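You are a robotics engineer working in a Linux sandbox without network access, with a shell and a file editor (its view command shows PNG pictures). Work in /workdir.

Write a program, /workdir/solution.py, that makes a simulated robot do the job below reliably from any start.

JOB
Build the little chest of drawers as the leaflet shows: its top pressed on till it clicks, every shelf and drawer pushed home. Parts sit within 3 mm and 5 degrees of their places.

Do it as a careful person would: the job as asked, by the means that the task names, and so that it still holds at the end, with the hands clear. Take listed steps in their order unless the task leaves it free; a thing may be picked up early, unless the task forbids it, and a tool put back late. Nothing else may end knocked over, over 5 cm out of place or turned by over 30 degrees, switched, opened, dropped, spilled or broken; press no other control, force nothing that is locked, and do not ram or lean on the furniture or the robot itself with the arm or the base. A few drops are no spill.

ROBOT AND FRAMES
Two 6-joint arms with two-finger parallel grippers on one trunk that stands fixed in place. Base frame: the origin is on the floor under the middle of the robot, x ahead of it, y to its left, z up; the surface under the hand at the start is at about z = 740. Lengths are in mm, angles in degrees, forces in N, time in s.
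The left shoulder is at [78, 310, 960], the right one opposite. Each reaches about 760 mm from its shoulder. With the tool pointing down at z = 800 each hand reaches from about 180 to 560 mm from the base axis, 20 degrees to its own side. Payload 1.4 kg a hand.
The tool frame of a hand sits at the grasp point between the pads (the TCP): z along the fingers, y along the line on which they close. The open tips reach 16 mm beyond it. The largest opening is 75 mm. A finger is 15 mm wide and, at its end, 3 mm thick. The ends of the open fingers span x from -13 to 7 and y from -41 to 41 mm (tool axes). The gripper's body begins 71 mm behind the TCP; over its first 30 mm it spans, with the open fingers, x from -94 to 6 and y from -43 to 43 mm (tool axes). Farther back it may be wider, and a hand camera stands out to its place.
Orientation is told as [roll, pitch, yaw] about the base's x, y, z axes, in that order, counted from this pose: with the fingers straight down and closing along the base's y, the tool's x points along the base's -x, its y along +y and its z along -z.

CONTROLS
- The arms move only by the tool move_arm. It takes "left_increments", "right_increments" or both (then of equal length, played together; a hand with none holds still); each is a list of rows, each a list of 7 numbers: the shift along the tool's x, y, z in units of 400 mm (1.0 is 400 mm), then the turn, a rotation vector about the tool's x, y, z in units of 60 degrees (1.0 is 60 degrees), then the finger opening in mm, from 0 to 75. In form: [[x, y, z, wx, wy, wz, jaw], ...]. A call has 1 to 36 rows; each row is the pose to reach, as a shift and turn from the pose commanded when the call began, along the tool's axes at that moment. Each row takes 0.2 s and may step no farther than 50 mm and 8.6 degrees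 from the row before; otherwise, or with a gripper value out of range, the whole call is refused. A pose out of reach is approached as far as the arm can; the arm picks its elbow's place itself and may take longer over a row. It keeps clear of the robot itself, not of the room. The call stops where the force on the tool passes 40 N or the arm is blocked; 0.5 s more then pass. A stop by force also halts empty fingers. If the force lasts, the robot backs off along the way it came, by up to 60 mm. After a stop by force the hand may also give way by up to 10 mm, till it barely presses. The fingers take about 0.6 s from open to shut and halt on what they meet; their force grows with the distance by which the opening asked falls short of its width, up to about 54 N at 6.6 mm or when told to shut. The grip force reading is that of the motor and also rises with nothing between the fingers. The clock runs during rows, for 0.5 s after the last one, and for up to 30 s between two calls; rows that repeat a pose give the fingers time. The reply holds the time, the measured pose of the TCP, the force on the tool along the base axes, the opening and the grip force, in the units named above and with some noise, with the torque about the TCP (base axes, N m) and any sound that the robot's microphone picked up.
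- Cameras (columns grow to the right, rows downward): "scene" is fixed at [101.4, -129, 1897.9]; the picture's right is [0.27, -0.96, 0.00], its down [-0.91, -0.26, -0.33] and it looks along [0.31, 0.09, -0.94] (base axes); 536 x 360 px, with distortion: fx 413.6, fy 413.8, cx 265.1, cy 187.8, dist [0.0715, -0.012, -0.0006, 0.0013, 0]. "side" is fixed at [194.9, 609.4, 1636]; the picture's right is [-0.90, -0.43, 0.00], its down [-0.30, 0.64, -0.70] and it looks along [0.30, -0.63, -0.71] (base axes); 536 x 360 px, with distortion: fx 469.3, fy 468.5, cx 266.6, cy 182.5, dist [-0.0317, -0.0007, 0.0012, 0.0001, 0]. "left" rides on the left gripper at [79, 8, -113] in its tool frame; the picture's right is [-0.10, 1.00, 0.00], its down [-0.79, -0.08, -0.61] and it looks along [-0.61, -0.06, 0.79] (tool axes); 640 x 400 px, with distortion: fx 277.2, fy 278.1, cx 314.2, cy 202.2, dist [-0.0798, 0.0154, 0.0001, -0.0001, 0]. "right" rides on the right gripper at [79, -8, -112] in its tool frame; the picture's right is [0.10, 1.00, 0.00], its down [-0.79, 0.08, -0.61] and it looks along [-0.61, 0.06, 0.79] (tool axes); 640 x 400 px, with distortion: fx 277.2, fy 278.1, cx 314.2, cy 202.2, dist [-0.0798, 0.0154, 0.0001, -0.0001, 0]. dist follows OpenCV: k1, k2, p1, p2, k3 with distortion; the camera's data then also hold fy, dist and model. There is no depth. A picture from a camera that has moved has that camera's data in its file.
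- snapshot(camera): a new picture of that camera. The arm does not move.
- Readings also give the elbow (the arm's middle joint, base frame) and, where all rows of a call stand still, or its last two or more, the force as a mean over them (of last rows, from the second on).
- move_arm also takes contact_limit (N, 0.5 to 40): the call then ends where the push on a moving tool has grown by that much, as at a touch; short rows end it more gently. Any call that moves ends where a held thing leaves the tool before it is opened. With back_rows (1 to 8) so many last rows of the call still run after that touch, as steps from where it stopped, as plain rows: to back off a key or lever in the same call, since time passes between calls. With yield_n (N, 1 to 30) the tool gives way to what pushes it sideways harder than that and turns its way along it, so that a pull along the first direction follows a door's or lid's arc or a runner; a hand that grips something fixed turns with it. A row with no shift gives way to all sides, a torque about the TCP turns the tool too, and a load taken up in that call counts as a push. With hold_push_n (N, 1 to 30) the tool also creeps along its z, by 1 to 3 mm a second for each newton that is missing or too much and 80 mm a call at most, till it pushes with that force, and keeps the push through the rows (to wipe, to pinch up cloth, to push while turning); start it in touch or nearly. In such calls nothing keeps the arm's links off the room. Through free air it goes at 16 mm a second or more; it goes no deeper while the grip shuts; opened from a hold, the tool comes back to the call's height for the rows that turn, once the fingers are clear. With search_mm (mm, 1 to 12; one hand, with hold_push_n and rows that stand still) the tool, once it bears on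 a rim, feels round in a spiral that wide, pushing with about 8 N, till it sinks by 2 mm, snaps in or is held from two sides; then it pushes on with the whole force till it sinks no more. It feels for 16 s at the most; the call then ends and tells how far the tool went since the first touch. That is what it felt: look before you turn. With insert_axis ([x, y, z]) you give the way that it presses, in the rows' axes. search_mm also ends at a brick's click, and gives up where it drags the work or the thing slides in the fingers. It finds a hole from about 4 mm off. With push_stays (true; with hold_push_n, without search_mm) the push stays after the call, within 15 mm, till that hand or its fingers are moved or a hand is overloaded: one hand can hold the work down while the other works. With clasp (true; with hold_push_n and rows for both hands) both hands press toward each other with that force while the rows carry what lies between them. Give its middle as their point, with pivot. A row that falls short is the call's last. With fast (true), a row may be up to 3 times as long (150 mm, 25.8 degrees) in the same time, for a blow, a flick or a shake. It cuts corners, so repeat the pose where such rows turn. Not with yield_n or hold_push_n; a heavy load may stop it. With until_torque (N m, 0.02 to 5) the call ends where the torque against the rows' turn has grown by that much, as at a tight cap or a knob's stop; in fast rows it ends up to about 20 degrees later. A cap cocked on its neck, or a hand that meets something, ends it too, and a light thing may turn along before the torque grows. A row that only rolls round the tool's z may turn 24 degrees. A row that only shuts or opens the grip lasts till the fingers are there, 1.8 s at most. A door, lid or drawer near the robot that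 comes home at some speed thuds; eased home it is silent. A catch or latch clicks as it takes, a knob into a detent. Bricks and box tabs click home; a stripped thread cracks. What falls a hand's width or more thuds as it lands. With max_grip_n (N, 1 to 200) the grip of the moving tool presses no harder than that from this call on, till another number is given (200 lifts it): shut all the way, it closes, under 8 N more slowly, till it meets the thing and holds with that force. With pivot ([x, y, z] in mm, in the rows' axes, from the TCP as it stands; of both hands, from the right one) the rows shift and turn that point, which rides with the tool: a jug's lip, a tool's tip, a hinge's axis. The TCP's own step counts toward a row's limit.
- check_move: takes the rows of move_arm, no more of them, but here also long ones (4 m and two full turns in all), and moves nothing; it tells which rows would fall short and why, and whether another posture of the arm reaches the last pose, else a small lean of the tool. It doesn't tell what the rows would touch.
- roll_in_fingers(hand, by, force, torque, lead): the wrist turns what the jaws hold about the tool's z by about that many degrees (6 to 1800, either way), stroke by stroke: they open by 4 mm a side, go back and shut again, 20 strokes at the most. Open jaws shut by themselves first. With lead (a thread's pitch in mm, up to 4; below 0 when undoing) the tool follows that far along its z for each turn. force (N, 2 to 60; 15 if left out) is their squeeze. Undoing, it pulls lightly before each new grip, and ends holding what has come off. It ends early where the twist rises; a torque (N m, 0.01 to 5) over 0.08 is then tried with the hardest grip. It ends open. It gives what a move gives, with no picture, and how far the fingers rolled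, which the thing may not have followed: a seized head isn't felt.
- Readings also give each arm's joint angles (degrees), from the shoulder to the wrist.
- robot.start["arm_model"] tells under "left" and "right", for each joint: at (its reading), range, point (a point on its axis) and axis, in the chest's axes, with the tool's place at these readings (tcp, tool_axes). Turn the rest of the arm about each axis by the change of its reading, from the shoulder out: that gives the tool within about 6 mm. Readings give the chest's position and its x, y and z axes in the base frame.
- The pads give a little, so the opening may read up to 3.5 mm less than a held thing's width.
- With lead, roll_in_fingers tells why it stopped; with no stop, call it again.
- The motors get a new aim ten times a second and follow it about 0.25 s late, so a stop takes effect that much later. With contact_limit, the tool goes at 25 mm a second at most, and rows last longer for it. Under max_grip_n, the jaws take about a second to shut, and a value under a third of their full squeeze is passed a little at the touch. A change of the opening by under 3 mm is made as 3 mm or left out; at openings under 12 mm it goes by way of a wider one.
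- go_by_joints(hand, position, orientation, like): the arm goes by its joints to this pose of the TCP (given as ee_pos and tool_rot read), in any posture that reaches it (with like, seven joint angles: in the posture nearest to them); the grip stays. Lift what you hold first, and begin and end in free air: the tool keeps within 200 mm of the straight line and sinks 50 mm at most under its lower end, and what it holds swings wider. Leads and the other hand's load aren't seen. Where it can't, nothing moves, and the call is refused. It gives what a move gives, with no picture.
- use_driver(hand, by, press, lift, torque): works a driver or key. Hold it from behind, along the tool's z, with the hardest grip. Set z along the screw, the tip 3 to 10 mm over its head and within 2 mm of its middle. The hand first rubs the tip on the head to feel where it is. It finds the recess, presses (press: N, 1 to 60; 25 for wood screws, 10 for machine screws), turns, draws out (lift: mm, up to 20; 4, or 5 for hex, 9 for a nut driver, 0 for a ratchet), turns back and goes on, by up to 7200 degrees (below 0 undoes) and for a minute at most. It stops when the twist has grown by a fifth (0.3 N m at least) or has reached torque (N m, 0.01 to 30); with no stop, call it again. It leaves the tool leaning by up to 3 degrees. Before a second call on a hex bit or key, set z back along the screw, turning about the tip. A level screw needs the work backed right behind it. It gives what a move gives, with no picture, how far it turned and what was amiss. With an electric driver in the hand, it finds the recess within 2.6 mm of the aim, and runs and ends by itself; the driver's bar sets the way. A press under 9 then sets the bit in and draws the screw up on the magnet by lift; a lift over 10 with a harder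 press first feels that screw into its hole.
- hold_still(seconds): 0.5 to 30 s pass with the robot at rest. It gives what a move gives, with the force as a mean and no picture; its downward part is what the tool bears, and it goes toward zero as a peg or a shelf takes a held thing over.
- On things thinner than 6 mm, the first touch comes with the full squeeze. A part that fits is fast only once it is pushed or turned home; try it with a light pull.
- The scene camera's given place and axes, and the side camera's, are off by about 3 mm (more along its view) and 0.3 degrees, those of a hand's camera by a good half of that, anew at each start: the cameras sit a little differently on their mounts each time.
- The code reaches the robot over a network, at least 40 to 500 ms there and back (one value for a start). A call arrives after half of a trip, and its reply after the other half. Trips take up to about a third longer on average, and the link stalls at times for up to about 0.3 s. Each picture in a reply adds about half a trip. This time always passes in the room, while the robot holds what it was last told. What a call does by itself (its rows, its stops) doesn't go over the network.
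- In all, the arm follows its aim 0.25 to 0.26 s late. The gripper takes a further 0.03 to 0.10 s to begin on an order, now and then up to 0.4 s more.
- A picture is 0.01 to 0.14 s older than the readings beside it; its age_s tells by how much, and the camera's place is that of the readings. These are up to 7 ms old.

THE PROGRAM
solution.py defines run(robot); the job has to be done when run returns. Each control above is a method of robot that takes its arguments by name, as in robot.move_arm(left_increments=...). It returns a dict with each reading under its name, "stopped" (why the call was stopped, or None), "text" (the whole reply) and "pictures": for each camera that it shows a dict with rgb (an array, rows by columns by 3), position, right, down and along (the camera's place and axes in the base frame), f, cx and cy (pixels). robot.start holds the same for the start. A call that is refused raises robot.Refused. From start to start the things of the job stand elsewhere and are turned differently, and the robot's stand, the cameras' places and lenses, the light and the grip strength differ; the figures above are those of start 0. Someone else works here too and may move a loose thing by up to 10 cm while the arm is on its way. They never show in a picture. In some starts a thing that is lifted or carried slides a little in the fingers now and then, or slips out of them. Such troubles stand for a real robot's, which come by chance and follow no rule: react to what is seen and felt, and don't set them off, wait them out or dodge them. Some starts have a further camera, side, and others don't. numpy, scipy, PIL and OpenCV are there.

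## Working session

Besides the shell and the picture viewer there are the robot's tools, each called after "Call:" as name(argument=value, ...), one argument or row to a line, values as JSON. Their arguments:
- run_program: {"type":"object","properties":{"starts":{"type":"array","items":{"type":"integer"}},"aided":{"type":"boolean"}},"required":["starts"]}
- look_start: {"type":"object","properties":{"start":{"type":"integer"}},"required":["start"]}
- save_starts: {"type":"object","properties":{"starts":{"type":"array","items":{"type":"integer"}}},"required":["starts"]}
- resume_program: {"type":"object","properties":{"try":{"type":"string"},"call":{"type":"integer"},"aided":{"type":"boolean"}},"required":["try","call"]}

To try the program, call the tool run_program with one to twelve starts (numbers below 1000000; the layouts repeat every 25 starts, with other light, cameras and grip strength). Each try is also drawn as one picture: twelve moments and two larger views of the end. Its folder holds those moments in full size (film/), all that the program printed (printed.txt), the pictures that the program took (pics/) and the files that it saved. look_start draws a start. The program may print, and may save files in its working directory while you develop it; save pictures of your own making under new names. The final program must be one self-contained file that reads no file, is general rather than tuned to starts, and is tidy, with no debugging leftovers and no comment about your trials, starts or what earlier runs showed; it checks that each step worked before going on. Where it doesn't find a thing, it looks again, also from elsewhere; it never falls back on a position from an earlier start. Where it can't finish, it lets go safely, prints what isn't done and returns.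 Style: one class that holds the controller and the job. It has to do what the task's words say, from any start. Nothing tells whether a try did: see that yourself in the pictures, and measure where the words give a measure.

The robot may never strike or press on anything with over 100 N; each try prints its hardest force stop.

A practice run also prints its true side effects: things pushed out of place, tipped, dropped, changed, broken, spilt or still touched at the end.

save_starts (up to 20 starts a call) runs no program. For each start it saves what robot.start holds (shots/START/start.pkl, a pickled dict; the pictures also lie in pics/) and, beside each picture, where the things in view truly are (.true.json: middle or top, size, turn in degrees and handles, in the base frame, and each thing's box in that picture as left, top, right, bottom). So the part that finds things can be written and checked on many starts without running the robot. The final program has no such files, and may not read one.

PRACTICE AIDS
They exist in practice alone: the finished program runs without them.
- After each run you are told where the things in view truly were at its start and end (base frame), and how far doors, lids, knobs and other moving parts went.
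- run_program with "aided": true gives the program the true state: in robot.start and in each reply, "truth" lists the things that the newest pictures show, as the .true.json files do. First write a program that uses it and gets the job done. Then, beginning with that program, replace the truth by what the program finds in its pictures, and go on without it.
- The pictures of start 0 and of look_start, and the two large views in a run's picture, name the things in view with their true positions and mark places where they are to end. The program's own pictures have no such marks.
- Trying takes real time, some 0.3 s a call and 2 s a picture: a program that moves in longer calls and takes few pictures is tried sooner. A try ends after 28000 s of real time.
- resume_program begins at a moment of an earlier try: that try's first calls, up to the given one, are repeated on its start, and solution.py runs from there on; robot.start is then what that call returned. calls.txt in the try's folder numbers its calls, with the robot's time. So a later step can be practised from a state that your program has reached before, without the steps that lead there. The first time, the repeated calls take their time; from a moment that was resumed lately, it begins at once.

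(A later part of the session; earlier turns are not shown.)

```bash
cd /workdir && cat s/b_pictures.py s/c_arms.py
```

```text
# ---------------------------------------------------------------- pictures

def camera_pose(picture):
    u, _, vt = np.linalg.svd(np.c_[picture["right"], picture["down"], picture["along"]])
    return pose(u @ vt, picture["position"])


def make_view(name, picture):
    rgb = np.asarray(picture["rgb"], np.float32) / 255
    grey = rgb.mean(2)
    return SimpleNamespace(
        name=name, rgb=rgb, size=np.array(rgb.shape[1::-1]), given=camera_pose(picture),
        channels=np.dstack([grey, .7 * (rgb[..., 0] - rgb[..., 2]), 1.5 * (rgb[..., 1] - grey)]),
        focal=np.array([picture["f"], picture.get("fy", picture["f"])]),
        centre=np.array([picture["cx"], picture["cy"]]), dist=np.array(picture.get("dist", np.zeros(5)), float))


def pixels(view, points):
    """Pixel positions of points in the camera's frame."""
    flat = points[..., :2] / np.maximum(points[..., 2:], 1)
    x, y = flat[..., :1], flat[..., 1:]
    r2 = np.minimum(x * x + y * y, 3)
    k1, k2, p1, p2, k3 = view.dist
    skewed = np.concatenate([2 * p1 * x * y + p2 * (r2 + 2 * x * x), p1 * (r2 + 2 * y * y) + 2 * p2 * x * y], -1)
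    return (flat * (1 + r2 * (k1 + r2 * (k2 + r2 * k3))) + skewed) * view.focal + view.centre


def in_picture(view, points):
    uv = pixels(view, points)
    ahead = (points[..., 2] > 20) & (np.linalg.norm(points[..., :2], axis=-1) < 1.7 * points[..., 2])
    return ahead & (uv > 3).all(-1) & (uv < view.size - 4).all(-1)


def from_above(camera, points):
    """Whether the view of these points is steep enough to make out what lies there."""
    return unit(camera[:3, 3] - points)[..., 2] > .3


def sample(image, uv):
    return cv2.remap(image, uv.astype(np.float32), None, cv2.INTER_LINEAR, borderMode=cv2.BORDER_REPLICATE)


def edge_profiles(view, ends, reach):
    """Contrast across stretches of edge, in half pixels up to reach on either side of them."""
    normal = unit(ends[:, 1] - ends[:, 0]) @ [[0, 1], [-1, 0]]
    offsets = np.arange(-2 * reach - 4, 2 * reach + 5) / 2
    spots = ends[:, :1] + np.linspace(0, 1, 5)[:, None] * (ends[:, 1:] - ends[:, :1])
    grid = spots[:, :, None] + offsets[:, None] * normal[:, None, None]
    values = sample(view.channels, grid.reshape(len(ends), -1, 2)).reshape(len(ends), 5, -1, 3).mean(1)
    slope = np.linalg.norm(gaussian_filter1d(values, 1.4, axis=1, order=1), axis=2) * 2
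    return (slope / (gaussian_filter1d(values[..., 0], 12, axis=1) + .15))[:, 4:-4]


def nearest_peaks(contrast, reach):
    """Offset and trust of the best edge near the middle of each profile."""
    inner = contrast[:, 1:-1]
    offsets = np.arange(inner.shape[1]) / 2 - reach + .5
    peaks = np.where((inner > contrast[:, :-2]) & (inner >= contrast[:, 2:]), inner, 0)
    best = (peaks * np.exp(-.5 * (offsets / (.6 * reach)) ** 2)).argmax(1)
    rows = np.arange(len(best))
    before, height, after = (contrast[rows, best + k] for k in range(3))
    fine = np.clip(.25 * (before - after) / np.minimum(before - 2 * height + after, -1e-6), -.5, .5)
    return offsets[best] + fine, peaks[rows, best] ** 2 / (height ** 2 + .05 ** 2)


def best_shift(contrast, effect, spread, blur, random):
    """Cross-entropy search for the shift whose effect lays most stretches on edges."""
    score = contrast / (contrast + .1)
    score = gaussian_filter1d(score, 2 * blur, axis=1) - gaussian_filter1d(score, 8 * blur + 4, axis=1)
    middle, rows = score.shape[1] // 2, np.arange(len(score))
    mean, covariance = np.zeros(effect.shape[1]), np.eye(effect.shape[1]) * spread ** 2
    for count in (1500, 500, 400, 300, 300, 200):
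        shifts = mean + random.standard_normal((count, len(mean))) @ root(covariance).T
        shifts[0] = mean
        index = np.clip((2 * shifts @ effect.T + middle + .5).astype(int), 0, 2 * middle)
        elite = shifts[np.argsort(.1 * (shifts ** 2).sum(1) - score[rows, index].sum(1))[:25]]
        mean, covariance = elite.mean(0), 1.2 * np.atleast_2d(np.cov(elite.T)) + .03 * covariance
    return mean


def colour_match(rgb, colour):
    """From -1 to 1: how well pixels show the named colour."""
    red, green, blue = np.moveaxis(rgb + .015, -1, 0)
    warm, yellow = (red - green) / (red + green), (green - blue) / (green + blue)
    margin = {"blue": -(warm + yellow) / 2 - .07, "yellow": np.minimum(yellow - .24, .3 - warm), "red": warm - .29,
              "brown": np.minimum(warm - .06, np.minimum(.33 - warm, .3 - yellow)),
              "wood": np.minimum((green - .42) / 2, np.minimum(.16 - warm, .26 - yellow))}[colour]
    return np.clip(margin / .05, -1, 1)


def outline_evidence(view, ends, size):
    """Above zero where the picture has edges all along an outline that is size pixels wide, else below."""
    shifts = np.array(list(product(np.linspace(-size / 12, size / 12, 5), repeat=2)))
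    contrast = edge_profiles(view, (ends + shifts[:, None, None]).reshape(-1, 2, 2), 1).max(1).reshape(len(shifts), -1)
    score = np.average(contrast / (contrast + .05), 1, np.linalg.norm(ends[:, 1] - ends[:, 0], axis=1)).max()
    return np.clip((score - np.clip(.76 - .009 * size, .5, .7)) / .1, -1, 1) * np.clip(size / 15, .5, 2)


def face_template(kind, yaw, step):
    """Edge directions and area of a part's upper face, as seen from above."""
    shape, height = SHAPES[kind], FACE_HEIGHT[kind]
    turn = at(yaw=yaw)
    half = (np.abs(apply(turn, shape.corners)).max(0)[:2] / step + 2).astype(int)
    template = np.zeros((*(2 * half + 1), 3), np.float32)
    for a, b in apply(turn, shape.edges[(np.abs(shape.edges[..., 2] - height) < .1).all(1)]):
        spots = np.linspace(a, b, int(np.linalg.norm(b - a) / step) + 2)[:, :2]
        across = 2 * np.arctan2(b[0] - a[0], a[1] - b[1])
        np.add.at(template, tuple((spots / step + half).round().astype(int).T), (np.cos(across), np.sin(across), 0))
    template /= np.linalg.norm(template, axis=2).sum()
    grid = np.stack(np.meshgrid(*[np.arange(-h, h + 1) * step for h in half], [0], indexing="ij"), -1)[:, :, 0]
    corners = shape.corners[shape.corners[:, 2] == height]
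    beyond = (np.abs(apply(inv(turn), grid)) - corners.max(0))[..., :2].max(-1)
    template[..., 2] = (beyond < 0) / (beyond < 0).sum() * .5
    return template, half


# ---------------------------------------------------------------- kinematics

JOINTS = [0, 1, 3, 4, 5, 6]  # the readings that belong to real joints
BASE, OFFSET, SAG, LASH, SLACK, MOUNT = (slice(a, b) for a, b in
                                         ((0, 5), (5, 11), (11, 17), (17, 23), (23, 29), (29, 35)))
SLACK_SPREAD = np.array([.12, .08, .08, .1, .1, .1]) * DEG
ERROR_SPREAD = np.r_[7, 7, 4, np.array([1, 1, 1, 1.5, 1.5, 2, 2, 2, 0, .05, .1, .4, .8, 0, .2, .04, .04, .04, .1, .1]) * DEG,
                     SLACK_SPREAD, 1.8, 1.8, 1.8, np.full(3, .2 * DEG)]
STIFFNESS = np.array([80, 80, 80, 10, 10, 10]) * 1000.  # N mm per radian
FRICTION = np.array([.28, .8, .75, .6, .5, .38]) * DEG  # how far each joint trails its command
TREMORS = FRICTION * list(product([1], *[(1, -1)] * 5))  # swings that free all joints


def forward(arm, joints):
    """Tool pose, and a point and the direction of each joint's axis. Takes stacks of joint angles too."""
    angles = (joints - arm.zero)[..., None, None]
    steps = np.eye(4) + np.sin(angles) * arm.screws + (1 - np.cos(angles)) * (arm.screws @ arm.screws)
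    frames = [steps[..., 0, :, :]]
    for i in range(1, 6):
        frames.append(frames[-1] @ steps[..., i, :, :])
    lines = np.stack(frames, -3) @ arm.lines
    return frames[-1] @ arm.rest, lines[..., :3, 0], lines[..., :3, 1]


def inverse(arm, goals, seed, rounds=12):
    """Joint angles for a stack of tool poses, and by how many mm each is missed."""
    joints = np.array(np.broadcast_to(seed, (len(goals), 6)))
    for _ in range(rounds):
        tools, points, axes = forward(arm, joints)
        turn = rotvec(goals[:, :3, :3] @ tools[:, :3, :3].transpose(0, 2, 1))
        error = np.c_[goals[:, :3, 3] - tools[:, :3, 3], 200 * turn]
        miss = np.linalg.norm(error, axis=1)
        if miss.max() < .01:
            break
        effect = np.concatenate([np.cross(axes, tools[:, None, :3, 3] - points), 200 * axes], -1)
        step = np.linalg.solve(effect @ effect.transpose(0, 2, 1) + 30 * np.eye(6), effect @ error[..., None])[..., 0]
        step *= np.minimum(1, .5 / (np.abs(step).max(1, keepdims=True) + 1e-9))
        joints = np.clip(joints + step, *arm.limits)
    return joints, miss


def load_middle(arm):
    return apply(arm.load.local, (arm.load.shape.low + arm.load.shape.high) / 2)


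def gravity_torques(arm, joints):
    """Roughly the torque in N m that the arm's weight puts on each joint."""
    tool, points, axes = forward(arm, joints)
    weights = ((points[2], 8, 2), (points[3], 7, 3), (points[4], 4, 4), (apply(tool, (-44, 0, -110)), 9, 6))
    if arm.load:
        weights += ((apply(tool, load_middle(arm)), WEIGHTS[arm.load.kind], 6),)
    return sum((np.cross(place - points, (0, 0, -newtons / 1000)) * axes).sum(1) * (np.arange(6) < carriers)
               for place, newtons, carriers in weights)


def bend(arm, joints, force, point):
    """By how much the soft joints must be led ahead for a point of the tool to exert a force."""
    tool, points, axes = forward(arm, joints)
    return np.cross(axes, apply(tool, point) - points) @ force / STIFFNESS


def base_error(arm):
    shoulder = pose(place=arm.lines[0, :3, 0])
    return shoulder @ twisted(np.r_[arm.errors[BASE], 0]) @ inv(shoulder)


def joint_errors(arm, joints):
    errors = arm.errors
    return errors[OFFSET] + errors[SAG] * gravity_torques(arm, joints) + errors[LASH] * arm.backlash + errors[SLACK]


def body_gap(arm, joints):
    """For each row of joint angles, how far the hand's camera stays off the robot's stand and the arm's shoulder."""
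    eye = (forward(arm, joints)[0] @ pose(place=EYE))[:, :3, 3]
    return np.minimum(np.maximum(eye[:, 0] - 185, eye[:, 2] - 895),
                      np.maximum(np.linalg.norm(eye[:, :2] - arm.lines[0, :2, 0], axis=1) - 105, eye[:, 2] - 1060))


def read_pose(reply, hand):
    roll, pitch, yaw = reply[hand + "_tool_rot"]
    return tool_at(*reply[hand + "_ee_pos"], yaw, -pitch, roll)


class ChestBuilder:
    """The controller and the job."""

    def __init__(self, robot):
        self.robot = robot
        self.random = np.random.default_rng(0)
        self.covariance = np.zeros((0, 0))
        self.heard = ""
        self.left, self.right = self.arms = [self.make_arm(hand) for hand in HANDS]
        self.scene = SimpleNamespace(camera="scene", parent=None, local=camera_pose(robot.start["pictures"]["scene"]),
                                     block=self.add_state([3, 3, 5, *[.3 * DEG] * 3]))
        self.things = []
        self.board = self.add_thing("board", "brown")
        self.plinth, self.top = self.add_thing("plinth"), self.add_thing("top")
        self.uprights = [self.add_thing(kind) for kind in ("right side", "divider", "left side")]
        self.back = self.add_thing("back", None)
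        self.shelves = [self.add_thing("shelf") for _ in range(4)]
        self.drawers = [self.add_thing("drawer", colour) for colour in ("blue", "yellow", "red") for _ in range(2)]

    # ------------------------------------------------------------ arms

    def make_arm(self, hand):
        start = self.robot.start
        model = start["arm_model"][hand]
        chest = np.array(start["chest position"]).round()
        points, axes = np.array(model["point"])[JOINTS] + chest, unit(np.array(model["axis"])[JOINTS])
        screws = np.zeros((6, 4, 4))
        screws[:, :3, :3], screws[:, :3, 3] = [skew(axis) for axis in axes], np.cross(points, axes)
        u, _, vt = np.linalg.svd(np.array(model["tool_axes"]).T)
        zero, tool = np.array(model["at"])[JOINTS] * DEG, read_pose(start, hand)
        return SimpleNamespace(
            hand=hand, camera=hand, side=1 if hand == "left" else -1, zero=zero, screws=screws,
            lines=np.stack([np.c_[points, np.ones(6)], np.c_[axes, np.zeros(6)]], -1),
            rest=pose(u @ vt, model["tcp"] + chest), limits=np.array(model["range"])[JOINTS].T * DEG,
            mount=inv(tool) @ camera_pose(start["pictures"][hand]), joints=zero.copy(), command=zero.copy(),
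            commanded=tool, in_step=False, lead=np.zeros(6), bias=np.zeros(6), backlash=np.zeros(6), tremor=TREMORS[12],
            errors=np.zeros(len(ERROR_SPREAD)), block=self.add_state(ERROR_SPREAD),
            haven=None, focus=np.zeros(3), jaw=75., opening=75., gap=start[hand + "_finger_gap"], load=None)

    def tool(self, arm, joints=None):
        """The true pose of the tool, as well as it is known."""
        joints = arm.joints if joints is None else joints
        return base_error(arm) @ forward(arm, joints + joint_errors(arm, joints))[0]

    def solve(self, arm, goals):
        """The joint readings at which the tool truly takes these poses, and the misses."""
        goals = inv(base_error(arm)) @ np.array(goals)
        outward = goals[:, :2, 3] - arm.lines[0, :2, 0]
        seeds = np.tile(np.array([0, 10, 100, 40, 90, 0]) * DEG, (len(goals), 1))
        seeds[:, 0] = -np.arctan2(outward[:, 1], outward[:, 0])
        joints, miss = inverse(arm, goals, seeds, 25)
        return joints - joint_errors(arm, joints[len(joints) // 2]), miss

    def reach_margin(self, arm, goals):
        """Degrees by which each pose stays off the joints' limits, a straight elbow and the robot's body."""
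        joints, miss = self.solve(arm, goals)
        margins = np.minimum(joints - arm.limits[0], arm.limits[1] - joints) / DEG
        margins[:, 2] = np.minimum(margins[:, 2], (joints[:, 2] / DEG - 26) / 2)
        return np.where(miss < 1, np.minimum(margins.min(1), body_gap(arm, joints) / 2), -10 - miss)

    def sense(self, arm, reading):
        """Takes in a tool pose as read. The more the arm has moved, the less is known of its slack."""
        joints = inverse(arm, reading[None], arm.joints)[0][0]
        step = joints - arm.joints
        arm.joints, arm.backlash = joints, np.clip(arm.backlash + step / (.18 * DEG), -1, 1)
        travel = np.abs(step).max() / DEG
        keep = np.exp(-travel / 25)
        slack = np.arange(arm.block.start, arm.block.stop)[SLACK]
        arm.errors[SLACK] *= keep
        self.covariance[slack] *= keep
        self.covariance[:, slack] *= keep
        self.covariance[slack, slack] += (1 - keep ** 2 + .08 * np.clip(travel - .1, 0, 1)) * SLACK_SPREAD ** 2

    def take(self, arm, reply):
        self.sense(arm, read_pose(reply, arm.hand))
        arm.gap = reply[arm.hand + "_finger_gap"]

    def send(self, arm, commands):
        """Plays joint commands as rows of tool poses."""
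        poses, last = [], arm.commanded
        for goal in forward(arm, np.array(commands))[0]:
            distance, angle = apart(last, goal)
            count = int(max(distance / 46, angle / 7.5)) + 1
            poses += [between(last, goal, k / count) for k in range(1, count + 1)]
            last = goal
        for first in range(0, len(poses), 36):
            steps = [inv(arm.commanded) @ goal for goal in poses[first:first + 36]]
            rows = [np.r_[s[:3, 3] / 400, rotvec(s[:3, :3]) / DEG / 60, arm.jaw].tolist() for s in steps]
            reply = self.robot.move_arm(**{arm.hand + "_increments": rows})
            arm.commanded = poses[first:first + 36][-1]
            self.take(arm, reply)
            self.heard += "".join(line for line in reply["text"].splitlines() if line.startswith("heard"))
            halted = reply["stopped"] or "out of reach" in reply["text"]
            for reset in self.arms if reply["stopped"] else [arm] * halted:
                reset.command, reset.commanded, reset.in_step = reset.joints.copy(), forward(reset, reset.joints)[0], False
            if arm.load and (arm.gap < 1.2 or "left the tool" in str(reply["stopped"])):
                self.lose(arm)
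            if halted:
                raise RuntimeError(f"the {arm.hand} arm was stopped")
        arm.command = np.array(commands[-1])

    def lose(self, arm):
        thing, arm.load = arm.load, None
        self.put(thing, None, self.place(thing), 0, 0)
        thing.known = False
        raise RuntimeError(f"the {thing.kind} slipped out of the fingers")

    def get_in_step(self, arm):
        """Rows are relative, so after a stop the commanded pose is set anew, once the hand is in free air."""
        if arm.in_step or self.clearance(self.moving_points(arm), self.tool(arm)[None])[0] < 20:
            return
        goal = forward(arm, arm.joints)[0]
        angles = Rotation.from_matrix(goal[:3, :3] @ np.diag([-1, 1, -1])).as_euler("xyz", degrees=True)
        command = arm.joints.copy()
        try:
            reply = self.robot.go_by_joints(hand=arm.hand, position=goal[:3, 3].tolist(), orientation=angles.tolist(),
                                            like=np.insert(command / DEG, 2, 0).tolist())
        except self.robot.Refused:
            return
        arm.command, arm.commanded, arm.in_step, arm.bias = command, goal, not reply["stopped"], np.zeros(6)
        self.take(arm, reply)

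    def follow(self, arm, path, tremor=None, push=None):
        """Leads the joints along a path, ahead of what friction and the load hold back.

        A tremor (a size for each row) keeps the joints from sticking. A push (a force for each row)
        is exerted at the point that the hand works with.
        """
        last, commands = arm.joints, []
        for row, joints in enumerate(path):
            if tremor is None:
                arm.lead = np.clip(arm.lead + 8 * (joints - last), -FRICTION, FRICTION)
            else:
                arm.lead = arm.tremor * tremor[row] * (-1) ** (len(path) - row)
            commands.append(joints + arm.bias + arm.lead)
            if arm.load:
                commands[-1] += bend(arm, joints, (0, 0, WEIGHTS[arm.load.kind]), load_middle(arm))
            if push is not None:
                commands[-1] += bend(arm, joints, push[row], arm.focus)
            last = joints
        self.send(arm, commands)
        if tremor is not None and max(tremor) > 0:
            arm.backlash = np.zeros(6)

    def work_with(self, arm, point, way=np.zeros(3)):
        """Sets the point of the tool that works, and picks the tremor that moves it least, or mainly along a way."""
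        tool, points, axes = forward(arm, arm.joints)
        swings = TREMORS @ np.cross(axes, apply(tool, point) - points)
        arm.focus, arm.tremor = point, TREMORS[np.linalg.norm(swings - .7 * np.outer(swings @ way, way), axis=1).argmin()]

    def joint_path(self, arm, tools):
        joints, miss = inverse(arm, inv(base_error(arm)) @ np.array(tools), arm.joints, 25)
        if miss[-1] > 8:
            raise RuntimeError(f"a pose is out of the {arm.hand} arm's reach")
        return [q - joint_errors(arm, q) for q in joints]

    def move(self, arm, *goals, step=35):
        """Moves the tool in straight lines through true poses, easing in and out."""
        corners = [self.tool(arm), *goals]
        lengths = [max(distance / step, angle / 6) + 1e-6 for distance, angle in map(apart, corners, corners[1:])]
        tools = []
        for start, end, length in zip(corners, goals, lengths):
            tools += [between(start, end, share) for share in eased(int(1.25 * length) + 1)]
        self.follow(arm, self.joint_path(arm, tools + tools[-1:]))

    def settle(self, arm, goal, within, tries):
        """In free air, goes to a pose with a fading tremor till the working point is within so many mm of its aim."""
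        for _ in range(tries):
            start = self.tool(arm)
            count = int(max(apart(start, goal)) / 8) + 1
            path = self.joint_path(arm, [between(start, goal, min(k / count, 1)) for k in range(1, count + 11)])
            self.follow(arm, path, np.r_[np.full(count, 1.5), np.linspace(2.1, .7, 9), 0])
            tool = self.tool(arm)
            if apart(tool, goal)[0] > 18:
                raise RuntimeError(f"something holds the {arm.hand} arm up")
            arm.bias = np.clip(arm.bias + .6 * (path[-1] - arm.joints), -1.2 * DEG, 1.2 * DEG)
            if np.hypot(np.linalg.norm(apply(tool, arm.focus) - apply(goal, arm.focus)), apart(tool, goal)[1]) < within:
                break

    def set_jaw(self, arm, jaw, rows=4):
        arm.jaw = float(jaw)
        self.send(arm, [arm.command] * rows)
```

```bash
cd /workdir && cat s/d_seeing.py
```

```text
    # ------------------------------------------------------------ the filter

    def add_state(self, spread):
        first = len(self.covariance)
        self.covariance = np.pad(self.covariance, (0, len(spread)))
        self.covariance[first:, first:] = np.diag(np.square(spread))
        return slice(first, first + len(spread))

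    def add_thing(self, kind, colour="wood"):
        thing = SimpleNamespace(kind=kind, colour=colour, shape=SHAPES[kind], parent=None, local=np.eye(4),
                                block=self.add_state(np.zeros(6)), known=False, firm=False, shown=0, support=0, knob=0)
        self.things.append(thing)
        return thing

    def place(self, node):
        """The pose of a thing, a tool or the fixed camera in the base frame."""
        if node is None:
            return np.eye(4)
        return self.tool(node) if hasattr(node, "hand") else self.place(node.parent) @ node.local

    def sensitivity(self, node):
        """How the filter's states move a thing or tool, as a twist in the base frame."""
        result = np.zeros((6, len(self.covariance)))
        if hasattr(node, "hand"):
            _, points, axes = forward(node, node.joints + joint_errors(node, node.joints))
            turns = adjoint(base_error(node)) @ np.c_[np.cross(points, axes), axes].T
            result[:, node.block] = np.c_[adjoint(pose(place=node.lines[0, :3, 0]))[:, :5], turns,
                                          turns * gravity_torques(node, node.joints), turns * node.backlash, turns,
                                          np.zeros((6, 6))]
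        elif node is not None:
            result[:, node.block] = adjoint(self.place(node))
            result += self.sensitivity(node.parent)
        return result

    def camera(self, name):
        """The true pose of a camera and its sensitivity."""
        if name == "scene":
            return self.place(self.scene), self.sensitivity(self.scene)
        arm = self.arms[HANDS.index(name)]
        frame, effect = self.tool(arm) @ arm.mount @ twisted(arm.errors[MOUNT]), self.sensitivity(arm)
        effect[:, arm.block][:, MOUNT] = adjoint(frame)
        return frame, effect

    def shift(self, change):
        for arm in self.arms:
            arm.errors = arm.errors + change[arm.block]
        for node in (self.scene, *self.things):
            node.local = node.local @ twisted(change[node.block])

    def belief(self):
        return ([arm.errors.copy() for arm in self.arms], [node.local for node in (self.scene, *self.things)],
                self.covariance.copy())

    def restore(self, belief):
        for arm, errors in zip(self.arms, belief[0]):
            arm.errors = errors.copy()
        for node, local in zip((self.scene, *self.things), belief[1]):
            node.local = local
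        self.covariance = belief[2].copy()

    def loosen(self, thing, shift, turn, axes=np.eye(4)):
        """Allows that a thing has moved by about so many mm and degrees, along axes given in its own frame."""
        spread = adjoint(axes) * np.r_[np.ones(3) * shift, np.ones(3) * turn * DEG]
        self.covariance[thing.block, thing.block] += spread @ spread.T

    def let_move(self, thing, shift, turn):
        """A held thing may slide in the plane of the pads, any other one on its support."""
        if hasattr(thing.parent, "hand"):
            self.loosen(thing, shift * np.array([1, .1, 1]), turn * np.array([.2, 1, .2]), inv(thing.local))
        else:
            self.loosen(thing, shift * np.array([1, 1, .05]), turn * np.array([.05, .05, 1]),
                        pose(self.place(thing)[:3, :3].T))

    def put(self, thing, parent, local, shift, turn):
        thing.parent, thing.local, thing.known = parent, local, True
        self.covariance[thing.block] = self.covariance[:, thing.block] = 0
        self.loosen(thing, shift, turn)

    def doubt(self, frame, effect):
        """The spread in mm of points around a frame."""
        local = adjoint(inv(frame)) @ effect * np.array([1, 1, 1, 60, 60, 60])[:, None]
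        return np.sqrt(np.trace(local @ self.covariance @ local.T))

    # ------------------------------------------------------------ seeing

    def tracked(self):
        return [thing for thing in self.things if thing.known and getattr(thing.parent, "known", True)]

    def solids(self, view, without=None):
        """Shape, pose and margin of all that can hide something."""
        found = [(thing.shape, self.place(thing), -.03) for thing in self.tracked() if thing is not without]
        for arm in self.arms:
            tool = self.tool(arm)
            found += [(HAND_BODY, tool, 2), *[(FINGER, tool @ frame, 1.5) for frame in finger_frames(arm.gap)]]
            if view.name != arm.hand:
                found += [(LINK, at(*centre), 0) for centre in self.arm_balls(arm, arm.joints)[:6]]
        return found

    def unhidden(self, eye, points, solids):
        rays, clear = points.reshape(-1, 3) - eye, np.ones(points[..., 0].size, bool)
        ends = 1 - .3 / np.linalg.norm(rays, axis=1)
        for shape, frame, margin in solids:
            clear[clear] = first_hit(shape, apply(inv(frame), eye), rays[clear] @ frame[:3, :3], margin) > ends[clear]
        return clear.reshape(points.shape[:-1])

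    def stretches(self, view, group):
        """Short visible stretches of the things' edges, and how the states move them across the picture."""
        camera, camera_effect = self.camera(view.name)
        edges = np.vstack([apply(inv(camera) @ self.place(thing), thing.shape.edges) for thing in group])
        owners = np.repeat(np.arange(len(group)), [len(thing.shape.edges) for thing in group])
        length = np.minimum(np.linalg.norm(np.diff(pixels(view, edges), axis=1)[:, 0], axis=1) / 9, 50)
        counts = np.where(length > .4, np.maximum(length.round(), 1), 0).astype(int)
        edge = np.repeat(np.arange(len(edges)), counts)
        rank = np.arange(len(edge)) - np.repeat(np.cumsum(counts) - counts, counts)
        share = (rank[:, None] + (.12, .88)) / counts[edge, None]
        depth = np.maximum(edges[edge, :, 2], 40)
        share = (share * depth[:, :1] / (share * depth[:, :1] + (1 - share) * depth[:, 1:]))[..., None]
        ends = edges[edge, :1] * (1 - share) + edges[edge, 1:] * share
        seen = in_picture(view, ends).all(1)
        seen[seen] = self.unhidden(camera[:3, 3], apply(camera, ends[seen]), self.solids(view)).all(1)
        edge, ends = edge[seen], ends[seen]
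        uv, middle = pixels(view, ends), ends.mean(1)
        normal = unit(uv[:, 1] - uv[:, 0]) @ [[0, 1], [-1, 0]]
        nudged = pixels(view, middle[:, None] + .05 * camera[:3, :3]) - pixels(view, middle)[:, None]
        slope = (nudged * normal[:, None]).sum(2) / .05
        rows = np.c_[slope, np.cross(apply(camera, middle), slope)]
        effect = np.zeros((len(edge), len(self.covariance)))
        variance = (.35 ** 2 + .2 ** 2 * (slope ** 2).sum(1)) * np.maximum(np.bincount(edge)[edge] / 3, 1)
        for number, thing in enumerate(group):
            mine = owners[edge] == number
            effect[mine] = rows[mine] @ (self.sensitivity(thing) - camera_effect)
            if getattr(thing.parent, "hand", None) == view.name:
                variance[mine] *= 3  # the same view again and again
        return SimpleNamespace(uv=uv, owner=owners[edge], effect=effect, variance=variance)

    def update(self, view, group):
        """Fits a group of things to a picture. Gives the share of edges that fit, or None if too few show."""
        factor = root(self.covariance)
        total, spread = np.zeros(len(factor)), 1.3
        seen = self.stretches(view, group)
        while len(seen.uv) >= 10:
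            effect = seen.effect @ factor
            wander = spread * np.percentile(np.linalg.norm(effect, axis=1), 80)
            if wander < 1.2:
                break
            _, sizes, ways = np.linalg.svd(effect, full_matrices=False)
            ways = ways[:int(np.clip((spread * sizes > .5 * np.sqrt(len(effect))).sum(), 1, 7))]
            contrast = edge_profiles(view, seen.uv, int(min(3 * wander + 3, 50)))
            step = best_shift(contrast, effect @ ways.T, spread, np.clip(wander / 5, .5, 3), self.random) @ ways
            self.shift(factor @ step)
            total, spread = total + step, spread * .3
            seen = self.stretches(view, group)
        for reach in (3, 2):
            if reach == 2:
                seen = self.stretches(view, group)
            if len(seen.uv) < 10:
                return None
            effect, step = seen.effect @ factor, np.zeros(len(factor))
            offsets, trust = nearest_peaks(edge_profiles(view, seen.uv, reach), reach)
            for scale in (.5, .35, .3, .3):
                weights = trust / (1 + ((offsets - effect @ step) / (scale * reach)) ** 2) ** 2 / seen.variance
                information = np.eye(len(factor)) + effect.T @ (effect * weights[:, None])
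                step = np.linalg.solve(information, effect.T @ (weights * offsets) - total)
            self.shift(factor @ step)
            total = total + step
        self.covariance = factor @ np.linalg.solve(information, factor.T)
        fits = trust * np.exp(-(offsets - effect @ step) ** 2)
        for number, thing in enumerate(group):
            mine = seen.owner == number
            thing.shown, thing.support = mine.sum(), fits[mine].sum() / max(mine.sum(), 1)
        return fits.mean()

    def fit(self, view, group, enough=.35, tries=2):
        """Keeps the best of a few updates if enough edges bear it out."""
        before, results = self.belief(), []
        for _ in range(tries):
            support = self.update(view, group)
            if support is not None:
                results.append((support, self.belief(), [(thing.shown, thing.support) for thing in group]))
            self.restore(before)
            if support is None or support > enough + .2:
                break
        support, after, marks = max(results, key=lambda result: result[0], default=(0, before, [(0, 0)] * len(group)))
        for thing, mark in zip(group, marks):
            thing.shown, thing.support = mark
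        if support > enough:
            self.restore(after)
        return support > enough

    def snapshot(self, name):
        view = make_view(name, self.robot.snapshot(camera=name)["pictures"][name])
        if name in HANDS:
            arm = self.arms[HANDS.index(name)]
            self.sense(arm, view.given @ inv(arm.mount))
        return view

    def family(self, thing):
        return [thing] + [other for other in self.things if other.parent is thing and other.known]

    def look(self, arm):
        """Takes a picture and fits first the things that are known best, then the others one by one."""
        view, known = self.snapshot(arm.hand), self.tracked()
        for thing in self.things:
            thing.shown = thing.support = 0
        limit = max(1.5, self.doubt(*self.camera(arm.hand)))
        for thing in known:
            if hasattr(thing.parent, "hand"):
                self.let_move(thing, .2, .25)
            elif thing is not self.board:
                self.loosen(thing, .04, .03)
            thing.firm = self.doubt(self.place(thing), self.sensitivity(thing) - self.sensitivity(thing.parent)) < limit
        firm = [thing for thing in known if thing.firm and getattr(thing.parent, "firm", True)]
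        view.trusted = self.fit(view, firm, tries=2 + 2 * (limit > 8)) or limit < 4
        if view.trusted:
            for thing in known:
                if not thing.firm:
                    self.fit(view, [thing] + [child for child in self.family(thing) if child.firm and child is not thing])
            for thing in known:
                if thing is not self.board and not hasattr(thing.parent, "kind"):
                    self.check(view, thing)
                if thing.kind == "drawer" and thing.known and not thing.parent and thing.shown > 25:
                    self.find_knob(view, thing)
        return view

    def colours(self, view, thing, points):
        """The colours at the visible ones of these points of a thing."""
        camera = self.camera(view.name)[0]
        points = apply(self.place(thing), points)
        local = apply(inv(camera), points)
        seen = in_picture(view, local) & self.unhidden(camera[:3, 3], points, self.solids(view))
        return sample(view.rgb, pixels(view, local[None]))[0, seen]

    def agreement(self, thing):
        """How many stretches of edge the last fit showed of a thing and its parts, and the share that fitted."""
        shown = sum(member.shown for member in self.family(thing))
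        return shown, sum(member.shown * member.support for member in self.family(thing)) / max(shown, 1)

    def check(self, view, thing):
        """Follows a thing that fits badly: near its old place first, then all over the board."""
        shown, support = self.agreement(thing)
        in_sight = thing.parent or len(self.family(thing)) > 1 or from_above(self.camera(view.name)[0], thing.local[:3, 3])
        if shown > 20 and support < .5 and in_sight:
            for scale in (1, 3):
                before = self.belief()
                self.let_move(thing, 3 * scale, 2.5 * scale)
                if self.fit(view, self.family(thing), max(support + .15, .42), 3):
                    return
                self.restore(before)
            if support < .25 and not thing.parent:
                thing.known = False
                self.search(view, thing)

    def find_knob(self, view, drawer):
        """Weighs at which end of a drawer the knob's outline shows, and turns the drawer's frame to suit."""
        camera, frame = self.camera(view.name)[0], self.place(drawer)
        solids = self.solids(view, drawer) + [(DRAWER_BOX, frame, 0)]
        for sign in (1, -1):
            points = apply(frame, KNOB * (sign, 1, 1))
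            local = apply(inv(camera), points)
            if in_picture(view, local).all():
                uv = pixels(view, local)
                hull = ConvexHull(uv).vertices
                ring = np.c_[hull, np.roll(hull, -1)]
                ring = ring[self.unhidden(camera[:3, 3], points[ring], solids).all(1)]
                if len(ring) >= 7:
                    drawer.knob += sign * outline_evidence(view, uv[ring], np.ptp(uv, axis=0).max())
        if drawer.knob < 0:
            self.put(drawer, drawer.parent, drawer.local @ at(yaw=180), (1, 1, .5), 1)
        drawer.knob = min(abs(drawer.knob), 3)

    def candidates(self, view, kind, colour, centre, span, level, yaws, step=2.):
        """Likely poses of a part that stands on this level, found in a plan view of its upper face."""
        camera = self.camera(view.name)[0]
        xs, ys = (np.arange(c - s, c + s, step) for c, s in zip(centre, span))
        grid = np.stack(np.meshgrid(xs, ys, [level + FACE_HEIGHT[kind]], indexing="ij"), -1)[:, :, 0]
        local = apply(inv(camera), grid)
        solids = [] if kind == "board" else self.solids(view)
        clear = self.unhidden(camera[:3, 3], grid[::3, ::3] - (0, 0, 1), solids).repeat(3, 0).repeat(3, 1)
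        valid = in_picture(view, local) & clear[:len(xs), :len(ys)] & from_above(camera, grid)
        uv = pixels(view, local)
        plan = cv2.GaussianBlur(sample(view.channels, uv), None, .8)
        dx, dy = np.gradient(plan, axis=(0, 1)) / (cv2.blur(plan[..., 0], (9, 9))[..., None] + .15)
        tensor = np.dstack([(dx * dx - dy * dy).sum(2), 2 * (dx * dy).sum(2)])
        tensor = cv2.GaussianBlur(tensor / (np.linalg.norm(tensor, axis=2, keepdims=True) + .06 ** 2), None, .8)
        maps = (np.dstack([tensor, colour_match(sample(view.rgb, uv), colour)]) * valid[..., None]).astype(np.float32)
        scores = []
        for yaw in yaws:
            template, (high, wide) = face_template(kind, yaw, step)
            padded = np.pad(maps, ((high, high), (wide, wide), (0, 0)))
            scores.append(cv2.matchTemplate(padded, template, cv2.TM_CCORR))
        scores, found = np.array(scores), []
        for _ in range(5):
            k, i, j = np.unravel_index(scores.argmax(), scores.shape)
            found.append((scores[k, i, j], at(xs[i], ys[j], level, yaws[k])))
            scores[:, max(i - 5, 0):i + 6, max(j - 5, 0):j + 6] = -1
        return found

    def guesses(self, view, thing):
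        """Poses that a lost thing may have now."""
        if thing is self.plinth and len(self.family(thing)) > 1:
            shifts = sorted(product(range(-100, 101, 25), repeat=2), key=np.linalg.norm)[:57]
            guesses = [(thing.local @ at(*shift), 9) for shift in shifts]
            marked = self.top if self.top.parent is thing else thing
            seat = np.eye(4) if marked is thing else marked.local
            found = self.candidates(view, marked.kind, marked.colour, thing.local[:2, 3], (200, 200),
                                    BOARD_TOP + seat[2, 3], heading(thing.local) + np.arange(-88, 90, 4))
            return [(frame @ inv(seat), 3) for _, frame in found] + guesses
        if thing.kind not in FACE_HEIGHT:
            return [(thing.local, 3), (thing.local, 8)]
        found = self.candidates(view, thing.kind, thing.colour, self.board.local[:2, 3], (260, 540),
                                BOARD_TOP + RAIL_HEIGHT * (thing.kind == "shelf"), np.arange(-90, 90, 4))
        return [(frame, 2.5) for score, frame in found if score > .5 and not self.overlaps(thing, frame)]

    def search(self, view, thing):
        """Looks for a lost thing anywhere around the board."""
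        before, results = self.belief(), []
        for frame, spread in self.guesses(view, thing):
            self.put(thing, None, frame, .3, .2)
            self.let_move(thing, spread, min(spread, 6))
            if self.fit(view, self.family(thing), .42) and self.handle_agrees(view, thing):
                shown, support = self.agreement(thing)
                if shown > 15 * min(len(self.family(thing)), 4):
                    results.append((support, self.belief()))
            thing.known = False
            self.restore(before)
        if results:
            self.restore(max(results, key=lambda result: result[0])[1])
            thing.known, thing.knob = True, 0
            self.loosen(thing, 1, 1)
            self.let_move(thing, 2, 2)
            if thing.kind == "drawer":
                self.find_knob(view, thing)
        return thing.known

    def handle_agrees(self, view, thing):
        """The top and the plinth look alike but for the top's dark handle."""
        if thing.kind not in HANDLE_SPOTS or len(self.family(thing)) > 1:
            return True
        height = FACE_HEIGHT[thing.kind]
        handle = self.colours(view, thing, HANDLE_SPOTS[thing.kind])
        face = self.colours(view, thing, box(-55, 55, -45, 45, height, height))
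        return min(len(handle), len(face)) > 3 and (handle[:, 1].mean() < .85 * face[:, 1].mean()) == (thing is self.top)

    def overlaps(self, thing, frame):
        points = apply(frame, self.random.uniform(thing.shape.low, thing.shape.high, (60, 3)))
        for other in self.things:
            if other.known and other is not thing and other is not self.board and other.parent is not thing:
                local = apply(inv(self.place(other)), points)
                if ((local > other.shape.low) & (local < other.shape.high)).all(1).mean() > .15:
                    return True
        return False

    def search_all(self, view):
        missed = set()
        for thing in self.things:
            if not thing.known and (thing.kind, thing.colour) not in missed and not self.search(view, thing):
                missed.add((thing.kind, thing.colour))

    def find_board(self):
        """Finds the parts board and what lies on it in the fixed camera's picture."""
        view = self.snapshot("scene")
        self.covariance[self.scene.block, self.scene.block] *= 1e-4
        before, results = self.belief(), []
        kit = [self.board, *self.uprights, self.back]
        for _, frame in self.candidates(view, "board", "brown", (450, -150), (400, 750), BOARD_TOP,
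                                        np.arange(-15, 16, 1.5), 4.):
            self.restore(before)
            self.put(self.board, None, frame, (6, 6, 0), (0, 0, 1))
            for thing in kit[1:]:
                self.put(thing, self.board, RACK_SLOTS[thing.kind], 0, 0)
            self.fit(view, kit, 0)
            results.append((self.board.support, self.belief()))
        support, belief = max(results, key=lambda result: result[0])
        self.restore(belief)
        if support < .3:
            raise RuntimeError("the parts board was not found")
        self.put(self.board, None, self.board.local, 0, 0)
        self.loosen(self.scene, 1, .1)
        for thing in self.uprights:
            self.loosen(thing, .3, .3)
        self.loosen(self.back, (.5, 1.5, .5), (.5, 3, .5))
        self.search_all(view)
```

```bash
cd /workdir && cat s/e_paths.py s/g_job.py
```

```text
    # ------------------------------------------------------------ free paths

    def other(self, arm):
        return self.right if arm is self.left else self.left

    def moving_points(self, arm, jaw=None):
        """Points of the hand and of what it holds, in the tool's frame."""
        points = hand_points(arm.gap if jaw is None else jaw)
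        if arm.load:
            points = np.vstack([points, apply(arm.load.local, SKINS[arm.load.kind])])
        return points

    def clearance(self, points, tools, ignore=()):
        """For each tool pose, how near its points come to the room and the parts that no hand holds (up to 40)."""
        world = np.einsum("nij,pj->npi", tools[:, :3, :3], points) + tools[:, None, :3, 3]
        nearest = np.minimum(world[..., 2] - (BOARD_TOP - 9), 40)
        skipped = [*ignore, self.left.load, self.right.load]
        solids = [(thing.shape, self.place(thing)) for thing in self.things
                  if thing.known and not any(thing is other for other in skipped)]
        for shape, frame in solids + [(SURROUNDINGS, self.board.local)] * self.board.known:
            local = apply(inv(frame), world)
            close = ((local > shape.low - 40) & (local < shape.high + 40)).all(-1)
            nearest[close] = np.minimum(nearest[close], outside(shape, local[close]))
        return nearest.min(1)

    def arm_balls(self, arm, joints):
        """Centres of balls of about 45 mm radius that cover an arm from its elbow on, and its load."""
        tools, points, _ = forward(arm, joints)
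        hand = np.array([[-44, 0, -160], [-65, 0, -100], [-15, 0, -100], [55, 0, -112], [-20, 0, -35], [-55, 0, -60.]])
        if arm.load:
            corners = apply(arm.load.local, box(*np.c_[arm.load.shape.low, arm.load.shape.high].ravel()))
            hand = np.vstack([hand, (corners + load_middle(arm)) / 2])
        hand = np.einsum("...ij,pj->...pi", tools[..., :3, :3], hand) + tools[..., None, :3, 3]
        links = [points[..., 2, :] * (1 - s) + points[..., 3, :] * s for s in (0, .25, .5, .75, 1)] + [points[..., 4, :]]
        return np.concatenate([np.stack(links, -2), hand], -2)

    def arm_gap(self, arm, joints):
        """For each row of joint angles, the gap to the other arm."""
        theirs = self.arm_balls(self.other(arm), self.other(arm).joints)
        return np.linalg.norm(self.arm_balls(arm, joints)[:, :, None] - theirs, axis=-1).min((1, 2)) - 90

    def raised(self, arm, tool, rise):
        """The pose lifted, and drawn toward the shoulder as far as it must be to stay in reach."""
        inward = unit(arm.lines[0, :2, 0] - tool[:2, 3])
        options = [at(*way * inward, rise) @ tool @ at(pitch=-lean) for lean in (0, 15) for way in range(0, 200, 20)]
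        return options[np.argmax(np.minimum(self.reach_margin(arm, options), 2))]

    def freedom(self, arm, joints, points):
        """For each row of joint angles, the tool's place and its room to all that it might hit."""
        tools = base_error(arm) @ forward(arm, joints + joint_errors(arm, joints[len(joints) // 2]))[0]
        robot = np.minimum(self.arm_gap(arm, joints), body_gap(arm, joints) + 15)
        return tools[:, :3, 3], np.minimum(self.clearance(points, tools), robot)

    def route(self, arm, goal, points):
        """The corners of a short free way through joint space, from a road map that is checked as needed."""
        lifted = [self.raised(arm, tool, rise) for tool in (self.tool(arm), goal) for rise in (30, 70, 120, 180, 250)]
        nodes = np.vstack([arm.joints, self.solve(arm, [goal])[0], self.solve(arm, lifted)[0]])
        detours = nodes[0] + self.random.random((150, 1)) * (nodes[1] - nodes[0])
        detours = np.clip(detours + self.random.normal((0, -20, 0, 0, 0, 0), 20, (150, 6)) * DEG, *arm.limits * .97)
        places, free = self.freedom(arm, detours, points)
        nodes = np.vstack([nodes, detours[(free > 35) & (places[:, 2] < 1150) & (places[:, 0] > 170)][:40]])
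        ends, end_rooms = map(np.concatenate, zip(*[self.freedom(arm, nodes[k:k + 1], points) for k in (0, 1)]))
        lengths = np.linalg.norm((nodes[:, None] - nodes) * (1, 1, 1, .6, .6, .4), axis=2) + .1
        rooms = np.full(lengths.shape, np.inf)
        for margin in (25, 14, 6):
            while True:
                before = dijkstra(lengths * (rooms >= margin), indices=0, return_predecessors=True)[1]
                chain = [1]
                while chain[0] > 0:
                    chain.insert(0, before[chain[0]])
                if chain[0] < 0:
                    break
                unchecked = [(a, b) for a, b in zip(chain, chain[1:]) if rooms[a, b] == np.inf]
                if not unchecked:
                    return nodes[chain]
                a, b = unchecked[0]
                places, free = self.freedom(arm, np.linspace(nodes[a], nodes[b], int(lengths[a, b] * 30) + 2), points)
                needed = (end_rooms - 3 + .08 * np.linalg.norm(places[:, None] - ends, axis=2)).min(1)
                rooms[a, b] = rooms[b, a] = np.where(free < needed, free, 40).min()
        raise RuntimeError(f"the {arm.hand} arm finds no free way")

    def travel(self, arm, goal, jaw=None):
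        """Goes by the joints to a pose, around whatever is in the way."""
        if self.reach_margin(arm, [goal])[0] < -5:
            raise RuntimeError(f"a pose is out of the {arm.hand} arm's reach")
        self.get_in_step(arm)
        corners, path = self.route(arm, goal, self.moving_points(arm, max(arm.gap, jaw or 0))), []
        for a, b in zip(corners, corners[1:]):
            path += [a + (b - a) * share for share in eased(int(np.abs(b - a).max() / (4.5 * DEG)) + 1)]
        arm.jaw, arm.haven = arm.jaw if jaw is None else float(jaw), None
        self.follow(arm, path + path[-1:])
        if apart(self.tool(arm), goal)[0] > 30:
            raise RuntimeError(f"something holds the {arm.hand} arm up")
        arm.haven = goal
        self.get_in_step(arm)

    def park(self, arm):
        goal = tool_at(170, arm.side * 460, 1010, arm.side * 20, 5)
        if not arm.load and apart(self.tool(arm), goal)[0] > 40:
            self.travel(arm, goal)

    def survey(self):
        """Finds the parts, then shows them to each hand's camera from several sides to learn the arms' errors."""
        for arm in self.arms:
            self.park(arm)
        self.find_board()
        for arm in self.arms:
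            trusted = 0
            for spot in TOURS[arm.hand]:
                goal = self.board.local @ tool_at(*spot)
                if self.reach_margin(arm, [goal])[0] > 3:
                    self.travel(arm, goal)
                    view = self.look(arm)
                    trusted += view.trusted
                    if view.trusted and trusted > 2:
                        self.search_all(view)
            self.park(arm)
            if trusted < 3:
                raise RuntimeError(f"the {arm.hand} hand's camera does not make out the parts")


    # ------------------------------------------------------------ the job

    def face(self, thing, yaw):
        """Of the two ways to regard a symmetric thing, takes the one nearer to a heading."""
        self.locate(thing)
        if thing.parent is None and abs(wrap(heading(thing.local) - yaw)) > 90:
            self.put(thing, None, thing.local @ at(yaw=180), 1, 1)

    def stash_top(self):
        """Lays the top on the shelves, where both hands reach it. That makes room for the chest."""
        spots = [self.board.local @ at(-90, v, RAIL_HEIGHT + 6, -90) for v in (271, 228, 185, 160)]
        merits = [min(8, *[self.grip_merits(arm, self.top, TOP_GRIPS, spot).max() for arm in self.arms]) for spot in spots]
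        spot = spots[np.argmax(merits)]
        self.face(self.top, -90)
        self.grasp(self.left, self.top, TOP_GRIPS, [spot])
        self.set_down(self.left, spot)

    def choose_site(self):
        """A place for the chest that is clear of the other parts and that both arms can work at."""
        sites = np.array([self.board.local @ at(u, v, 0, yaw)
                          for yaw in (-45, -40, -50, -35) for u in (64, 76, 86) for v in range(150, -40, -10)])
        rim = SKINS["plinth"][SKINS["plinth"][:, 2] == PLINTH_HEIGHT]
        merits = 1.5 * self.clearance(rim, sites, [self.plinth])
        for hand, poses in WORK_POSES.items():
            for tool in poses:
                merits = np.minimum(merits, self.reach_margin(self.arms[HANDS.index(hand)], sites @ tool))
        return sites[merits.argmax()]

    def place_plinth(self):
        arm, plinth, site = self.right, self.plinth, self.choose_site()
        self.face(plinth, heading(site))
        self.grasp(arm, plinth, PLINTH_GRIPS, [site])
        shifted = pose(self.place(plinth)[:3, :3], site[:3, 3])
        self.carry(arm, at(z=5) @ self.place(plinth), at(z=5) @ shifted, at(z=5) @ site, step=20)
        self.carry(arm, at(z=-3) @ site)
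        self.release(arm, opening=58)
        self.let_move(plinth, 2, 2)
        self.move(arm, at(z=50) @ self.tool(arm), step=20)
        self.look(arm)
        distance, angle = apart(plinth.local, site)
        if not plinth.known or distance > 12 or angle > 6:
            raise RuntimeError("the plinth did not get to its place")

    def stand_upright(self, upright, seat):
        arm = self.left
        if arm.load is not upright:
            self.grasp(arm, upright, UPRIGHT_GRIPS, [self.chest() @ seat])
            self.carry(arm, at(z=45) @ self.place(upright), step=12)
        self.insert(arm, seat, UPRIGHT_ENTRY, apply(seat, (0, 0, 96)), (90, 75, 60, 105))
        for force in (2, 3, 4, 5):
            self.feed(arm, seat, [(at(-1, 0, 6), 1), (at(), 4), (at(), 6)], (1, 1, 0, 0), (0, 0, -force))
            self.look_both(arm, upright)
            if self.offset(upright, seat)[2] < 4:
                break
        self.release(arm, self.plinth)
        self.move(arm, self.tool(arm) @ at(z=-50), step=20)
        self.verify(arm, upright, seat, (5, 5, 3))

    def pass_back_over(self, back, target):
        """The left hand takes the panel from the rack and passes it to the right one."""
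        if self.left.load is not back:
            self.grasp(self.left, back, BACK_GRIPS)
            self.carry(self.left, at(z=45) @ self.place(back), step=12)
        self.park(self.right)
        self.travel(self.left, at(330, 0, 870) @ inv(back.local))
        self.look(self.left)
        self.grasp(self.right, back, BACK_SECOND_GRIPS, [target])
        self.left.load = None
        self.set_jaw(self.left, 40)
        self.move(self.left, self.tool(self.left) @ at(z=-70))
        self.look(self.left)

    def fit_back(self, back, seat):
        arm, above = self.right, self.chest() @ seat @ at(z=22) @ BACK_ENTRY.stops[0][0]
        if back.parent is self.plinth:
            self.grasp(arm, back, BACK_SECOND_GRIPS, [above])
            self.withdraw(arm, seat, BACK_ENTRY)
        elif arm.load is not back:
            self.pass_back_over(back, above)
        arm.opening = 22
        self.insert(arm, seat, BACK_ENTRY, (61, 0, 160), (0, -15, 15, -30))
        self.release(arm, self.plinth)
        self.move(arm, self.tool(arm) @ at(z=-50), step=20)
        self.put(back, self.plinth, seat @ at(z=3), (1, 1, 6), .7)
        self.verify(arm, back, seat, (5, 5, 8))

    def fit_top(self, top, seat):
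        arm = self.right
        if arm.load is not top:
            self.grasp(arm, top, TOP_GRIPS, [self.chest() @ at(z=25) @ seat])
            self.carry(arm, at(z=40) @ self.place(top))
        self.insert(arm, seat, TOP_ENTRY, (0, 0, 150), (0, -15, 15, -30))
        self.heard = ""
        for force in range(18, 40, 3):
            if "snap" not in self.heard:
                self.press(arm, (0, 0, -force))
        if "snap" not in self.heard:
            raise RuntimeError("the top does not click")
        self.release(arm, self.plinth)
        self.move(arm, self.tool(arm) @ at(z=-50), step=20)
        self.verify(arm, top, seat, (4, 4, 3))

    def fetch(self, thing, seat):
        """Takes a shelf or drawer by its front end in the left hand."""
        targets = [self.chest() @ seat @ at(x) for x in (-160, -60)]
        for arm in self.arms:
            if arm.load:
                self.lay_aside(arm)
        for _ in range(4):
            if thing.kind == "shelf":
                self.face(thing, -20)
            self.locate(thing)
            if self.grip_merits(self.left, thing, FRONT_GRIPS[thing.kind], self.place(thing), targets).max() > 4:
                break
            self.restage(thing)
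        self.grasp(self.left, thing, FRONT_GRIPS[thing.kind], targets)
        self.carry(self.left, at(z=35) @ self.place(thing))

    def slide_in(self, thing, seat):
        """Feeds a shelf or drawer in as far as the hand has room, and pushes it home."""
        arm = self.left
        if thing.parent is not self.plinth:
            self.fetch(thing, seat)
            plan = SHELF_ENTRY if thing.kind == "shelf" else DRAWER_ENTRIES[thing.colour]
            self.insert(arm, seat, plan, apply(seat, (-85, 0, 15)), (90, 75, 60, 105))
            self.release(arm, self.plinth)
            self.move(arm, at(*self.chest()[:3, :3] @ (-65, 0, 5)) @ self.tool(arm), step=20)
            if self.look_both(arm, thing) < .3 or np.abs(self.offset(thing, seat, plan.tips)[0, 1:]).max() > 4:
                self.put(thing, None, self.place(thing), 3, 3)
                self.look_both(arm, thing)
                raise RuntimeError(f"the {thing.kind} did not stay in")
        else:
            self.watch(self.right, apply(seat, (-85, 0, 15)), (90, 75, 60, 105))
        self.push_home(thing, seat)

    def steps(self):
        """The leaflet's steps, each as a name, a method and its arguments."""
        yield "look the parts over", self.survey
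        yield "lay the top aside", self.stash_top
        yield "set the plinth", self.place_plinth
        for upright, y in zip(self.uprights, (-PITCH, 0, PITCH)):
            yield f"stand the {upright.kind}", self.stand_upright, upright, at(0, y, PLINTH_HEIGHT)
        yield "slide the back down", self.fit_back, self.back, BACK_SEAT
        yield "press the top on", self.fit_top, self.top, at(z=PLINTH_HEIGHT + PANEL_HEIGHT)
        shelves = sorted(self.shelves, key=lambda shelf: shelf.local[1, 3])
        for shelf, (z, y) in zip(shelves, product(GROOVES, (-33, 33))):
            yield "slide a shelf in", self.slide_in, shelf, at(0, y, PLINTH_HEIGHT + z + .5)
        for drawer, y in zip(self.drawers, (-33, 33) * 3):
            yield (f"slide a {drawer.colour} drawer in", self.slide_in, drawer,
                   at(0, y, PLINTH_HEIGHT + DRAWER_FLOORS[drawer.colour] + .4))

    def recover(self):
        """Draws the hands back into free air after a mishap."""
        for arm in self.arms:
            try:
                self.move(arm, at(z=30) @ self.tool(arm) if arm.haven is None else arm.haven, step=20)
            except RuntimeError as trouble:
                print(f"While backing off, {trouble}.")
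            self.get_in_step(arm)

    def attempt(self, name, step, *arguments):
        for _ in range(6):
            try:
                if self.board.known:
                    if not all(thing.known for thing in self.things):
                        self.scan()
                    self.locate(self.plinth)
                step(*arguments)
                return True
            except RuntimeError as trouble:
                print(f"While trying to {name}, {trouble}.")
                self.recover()
        return False

    def build(self):
        for name, *step in self.steps():
            if not self.attempt(name, *step):
                print(f"Not done: {name}, and all that follows.")
                break
        for arm in self.arms:
            self.park(arm)
```

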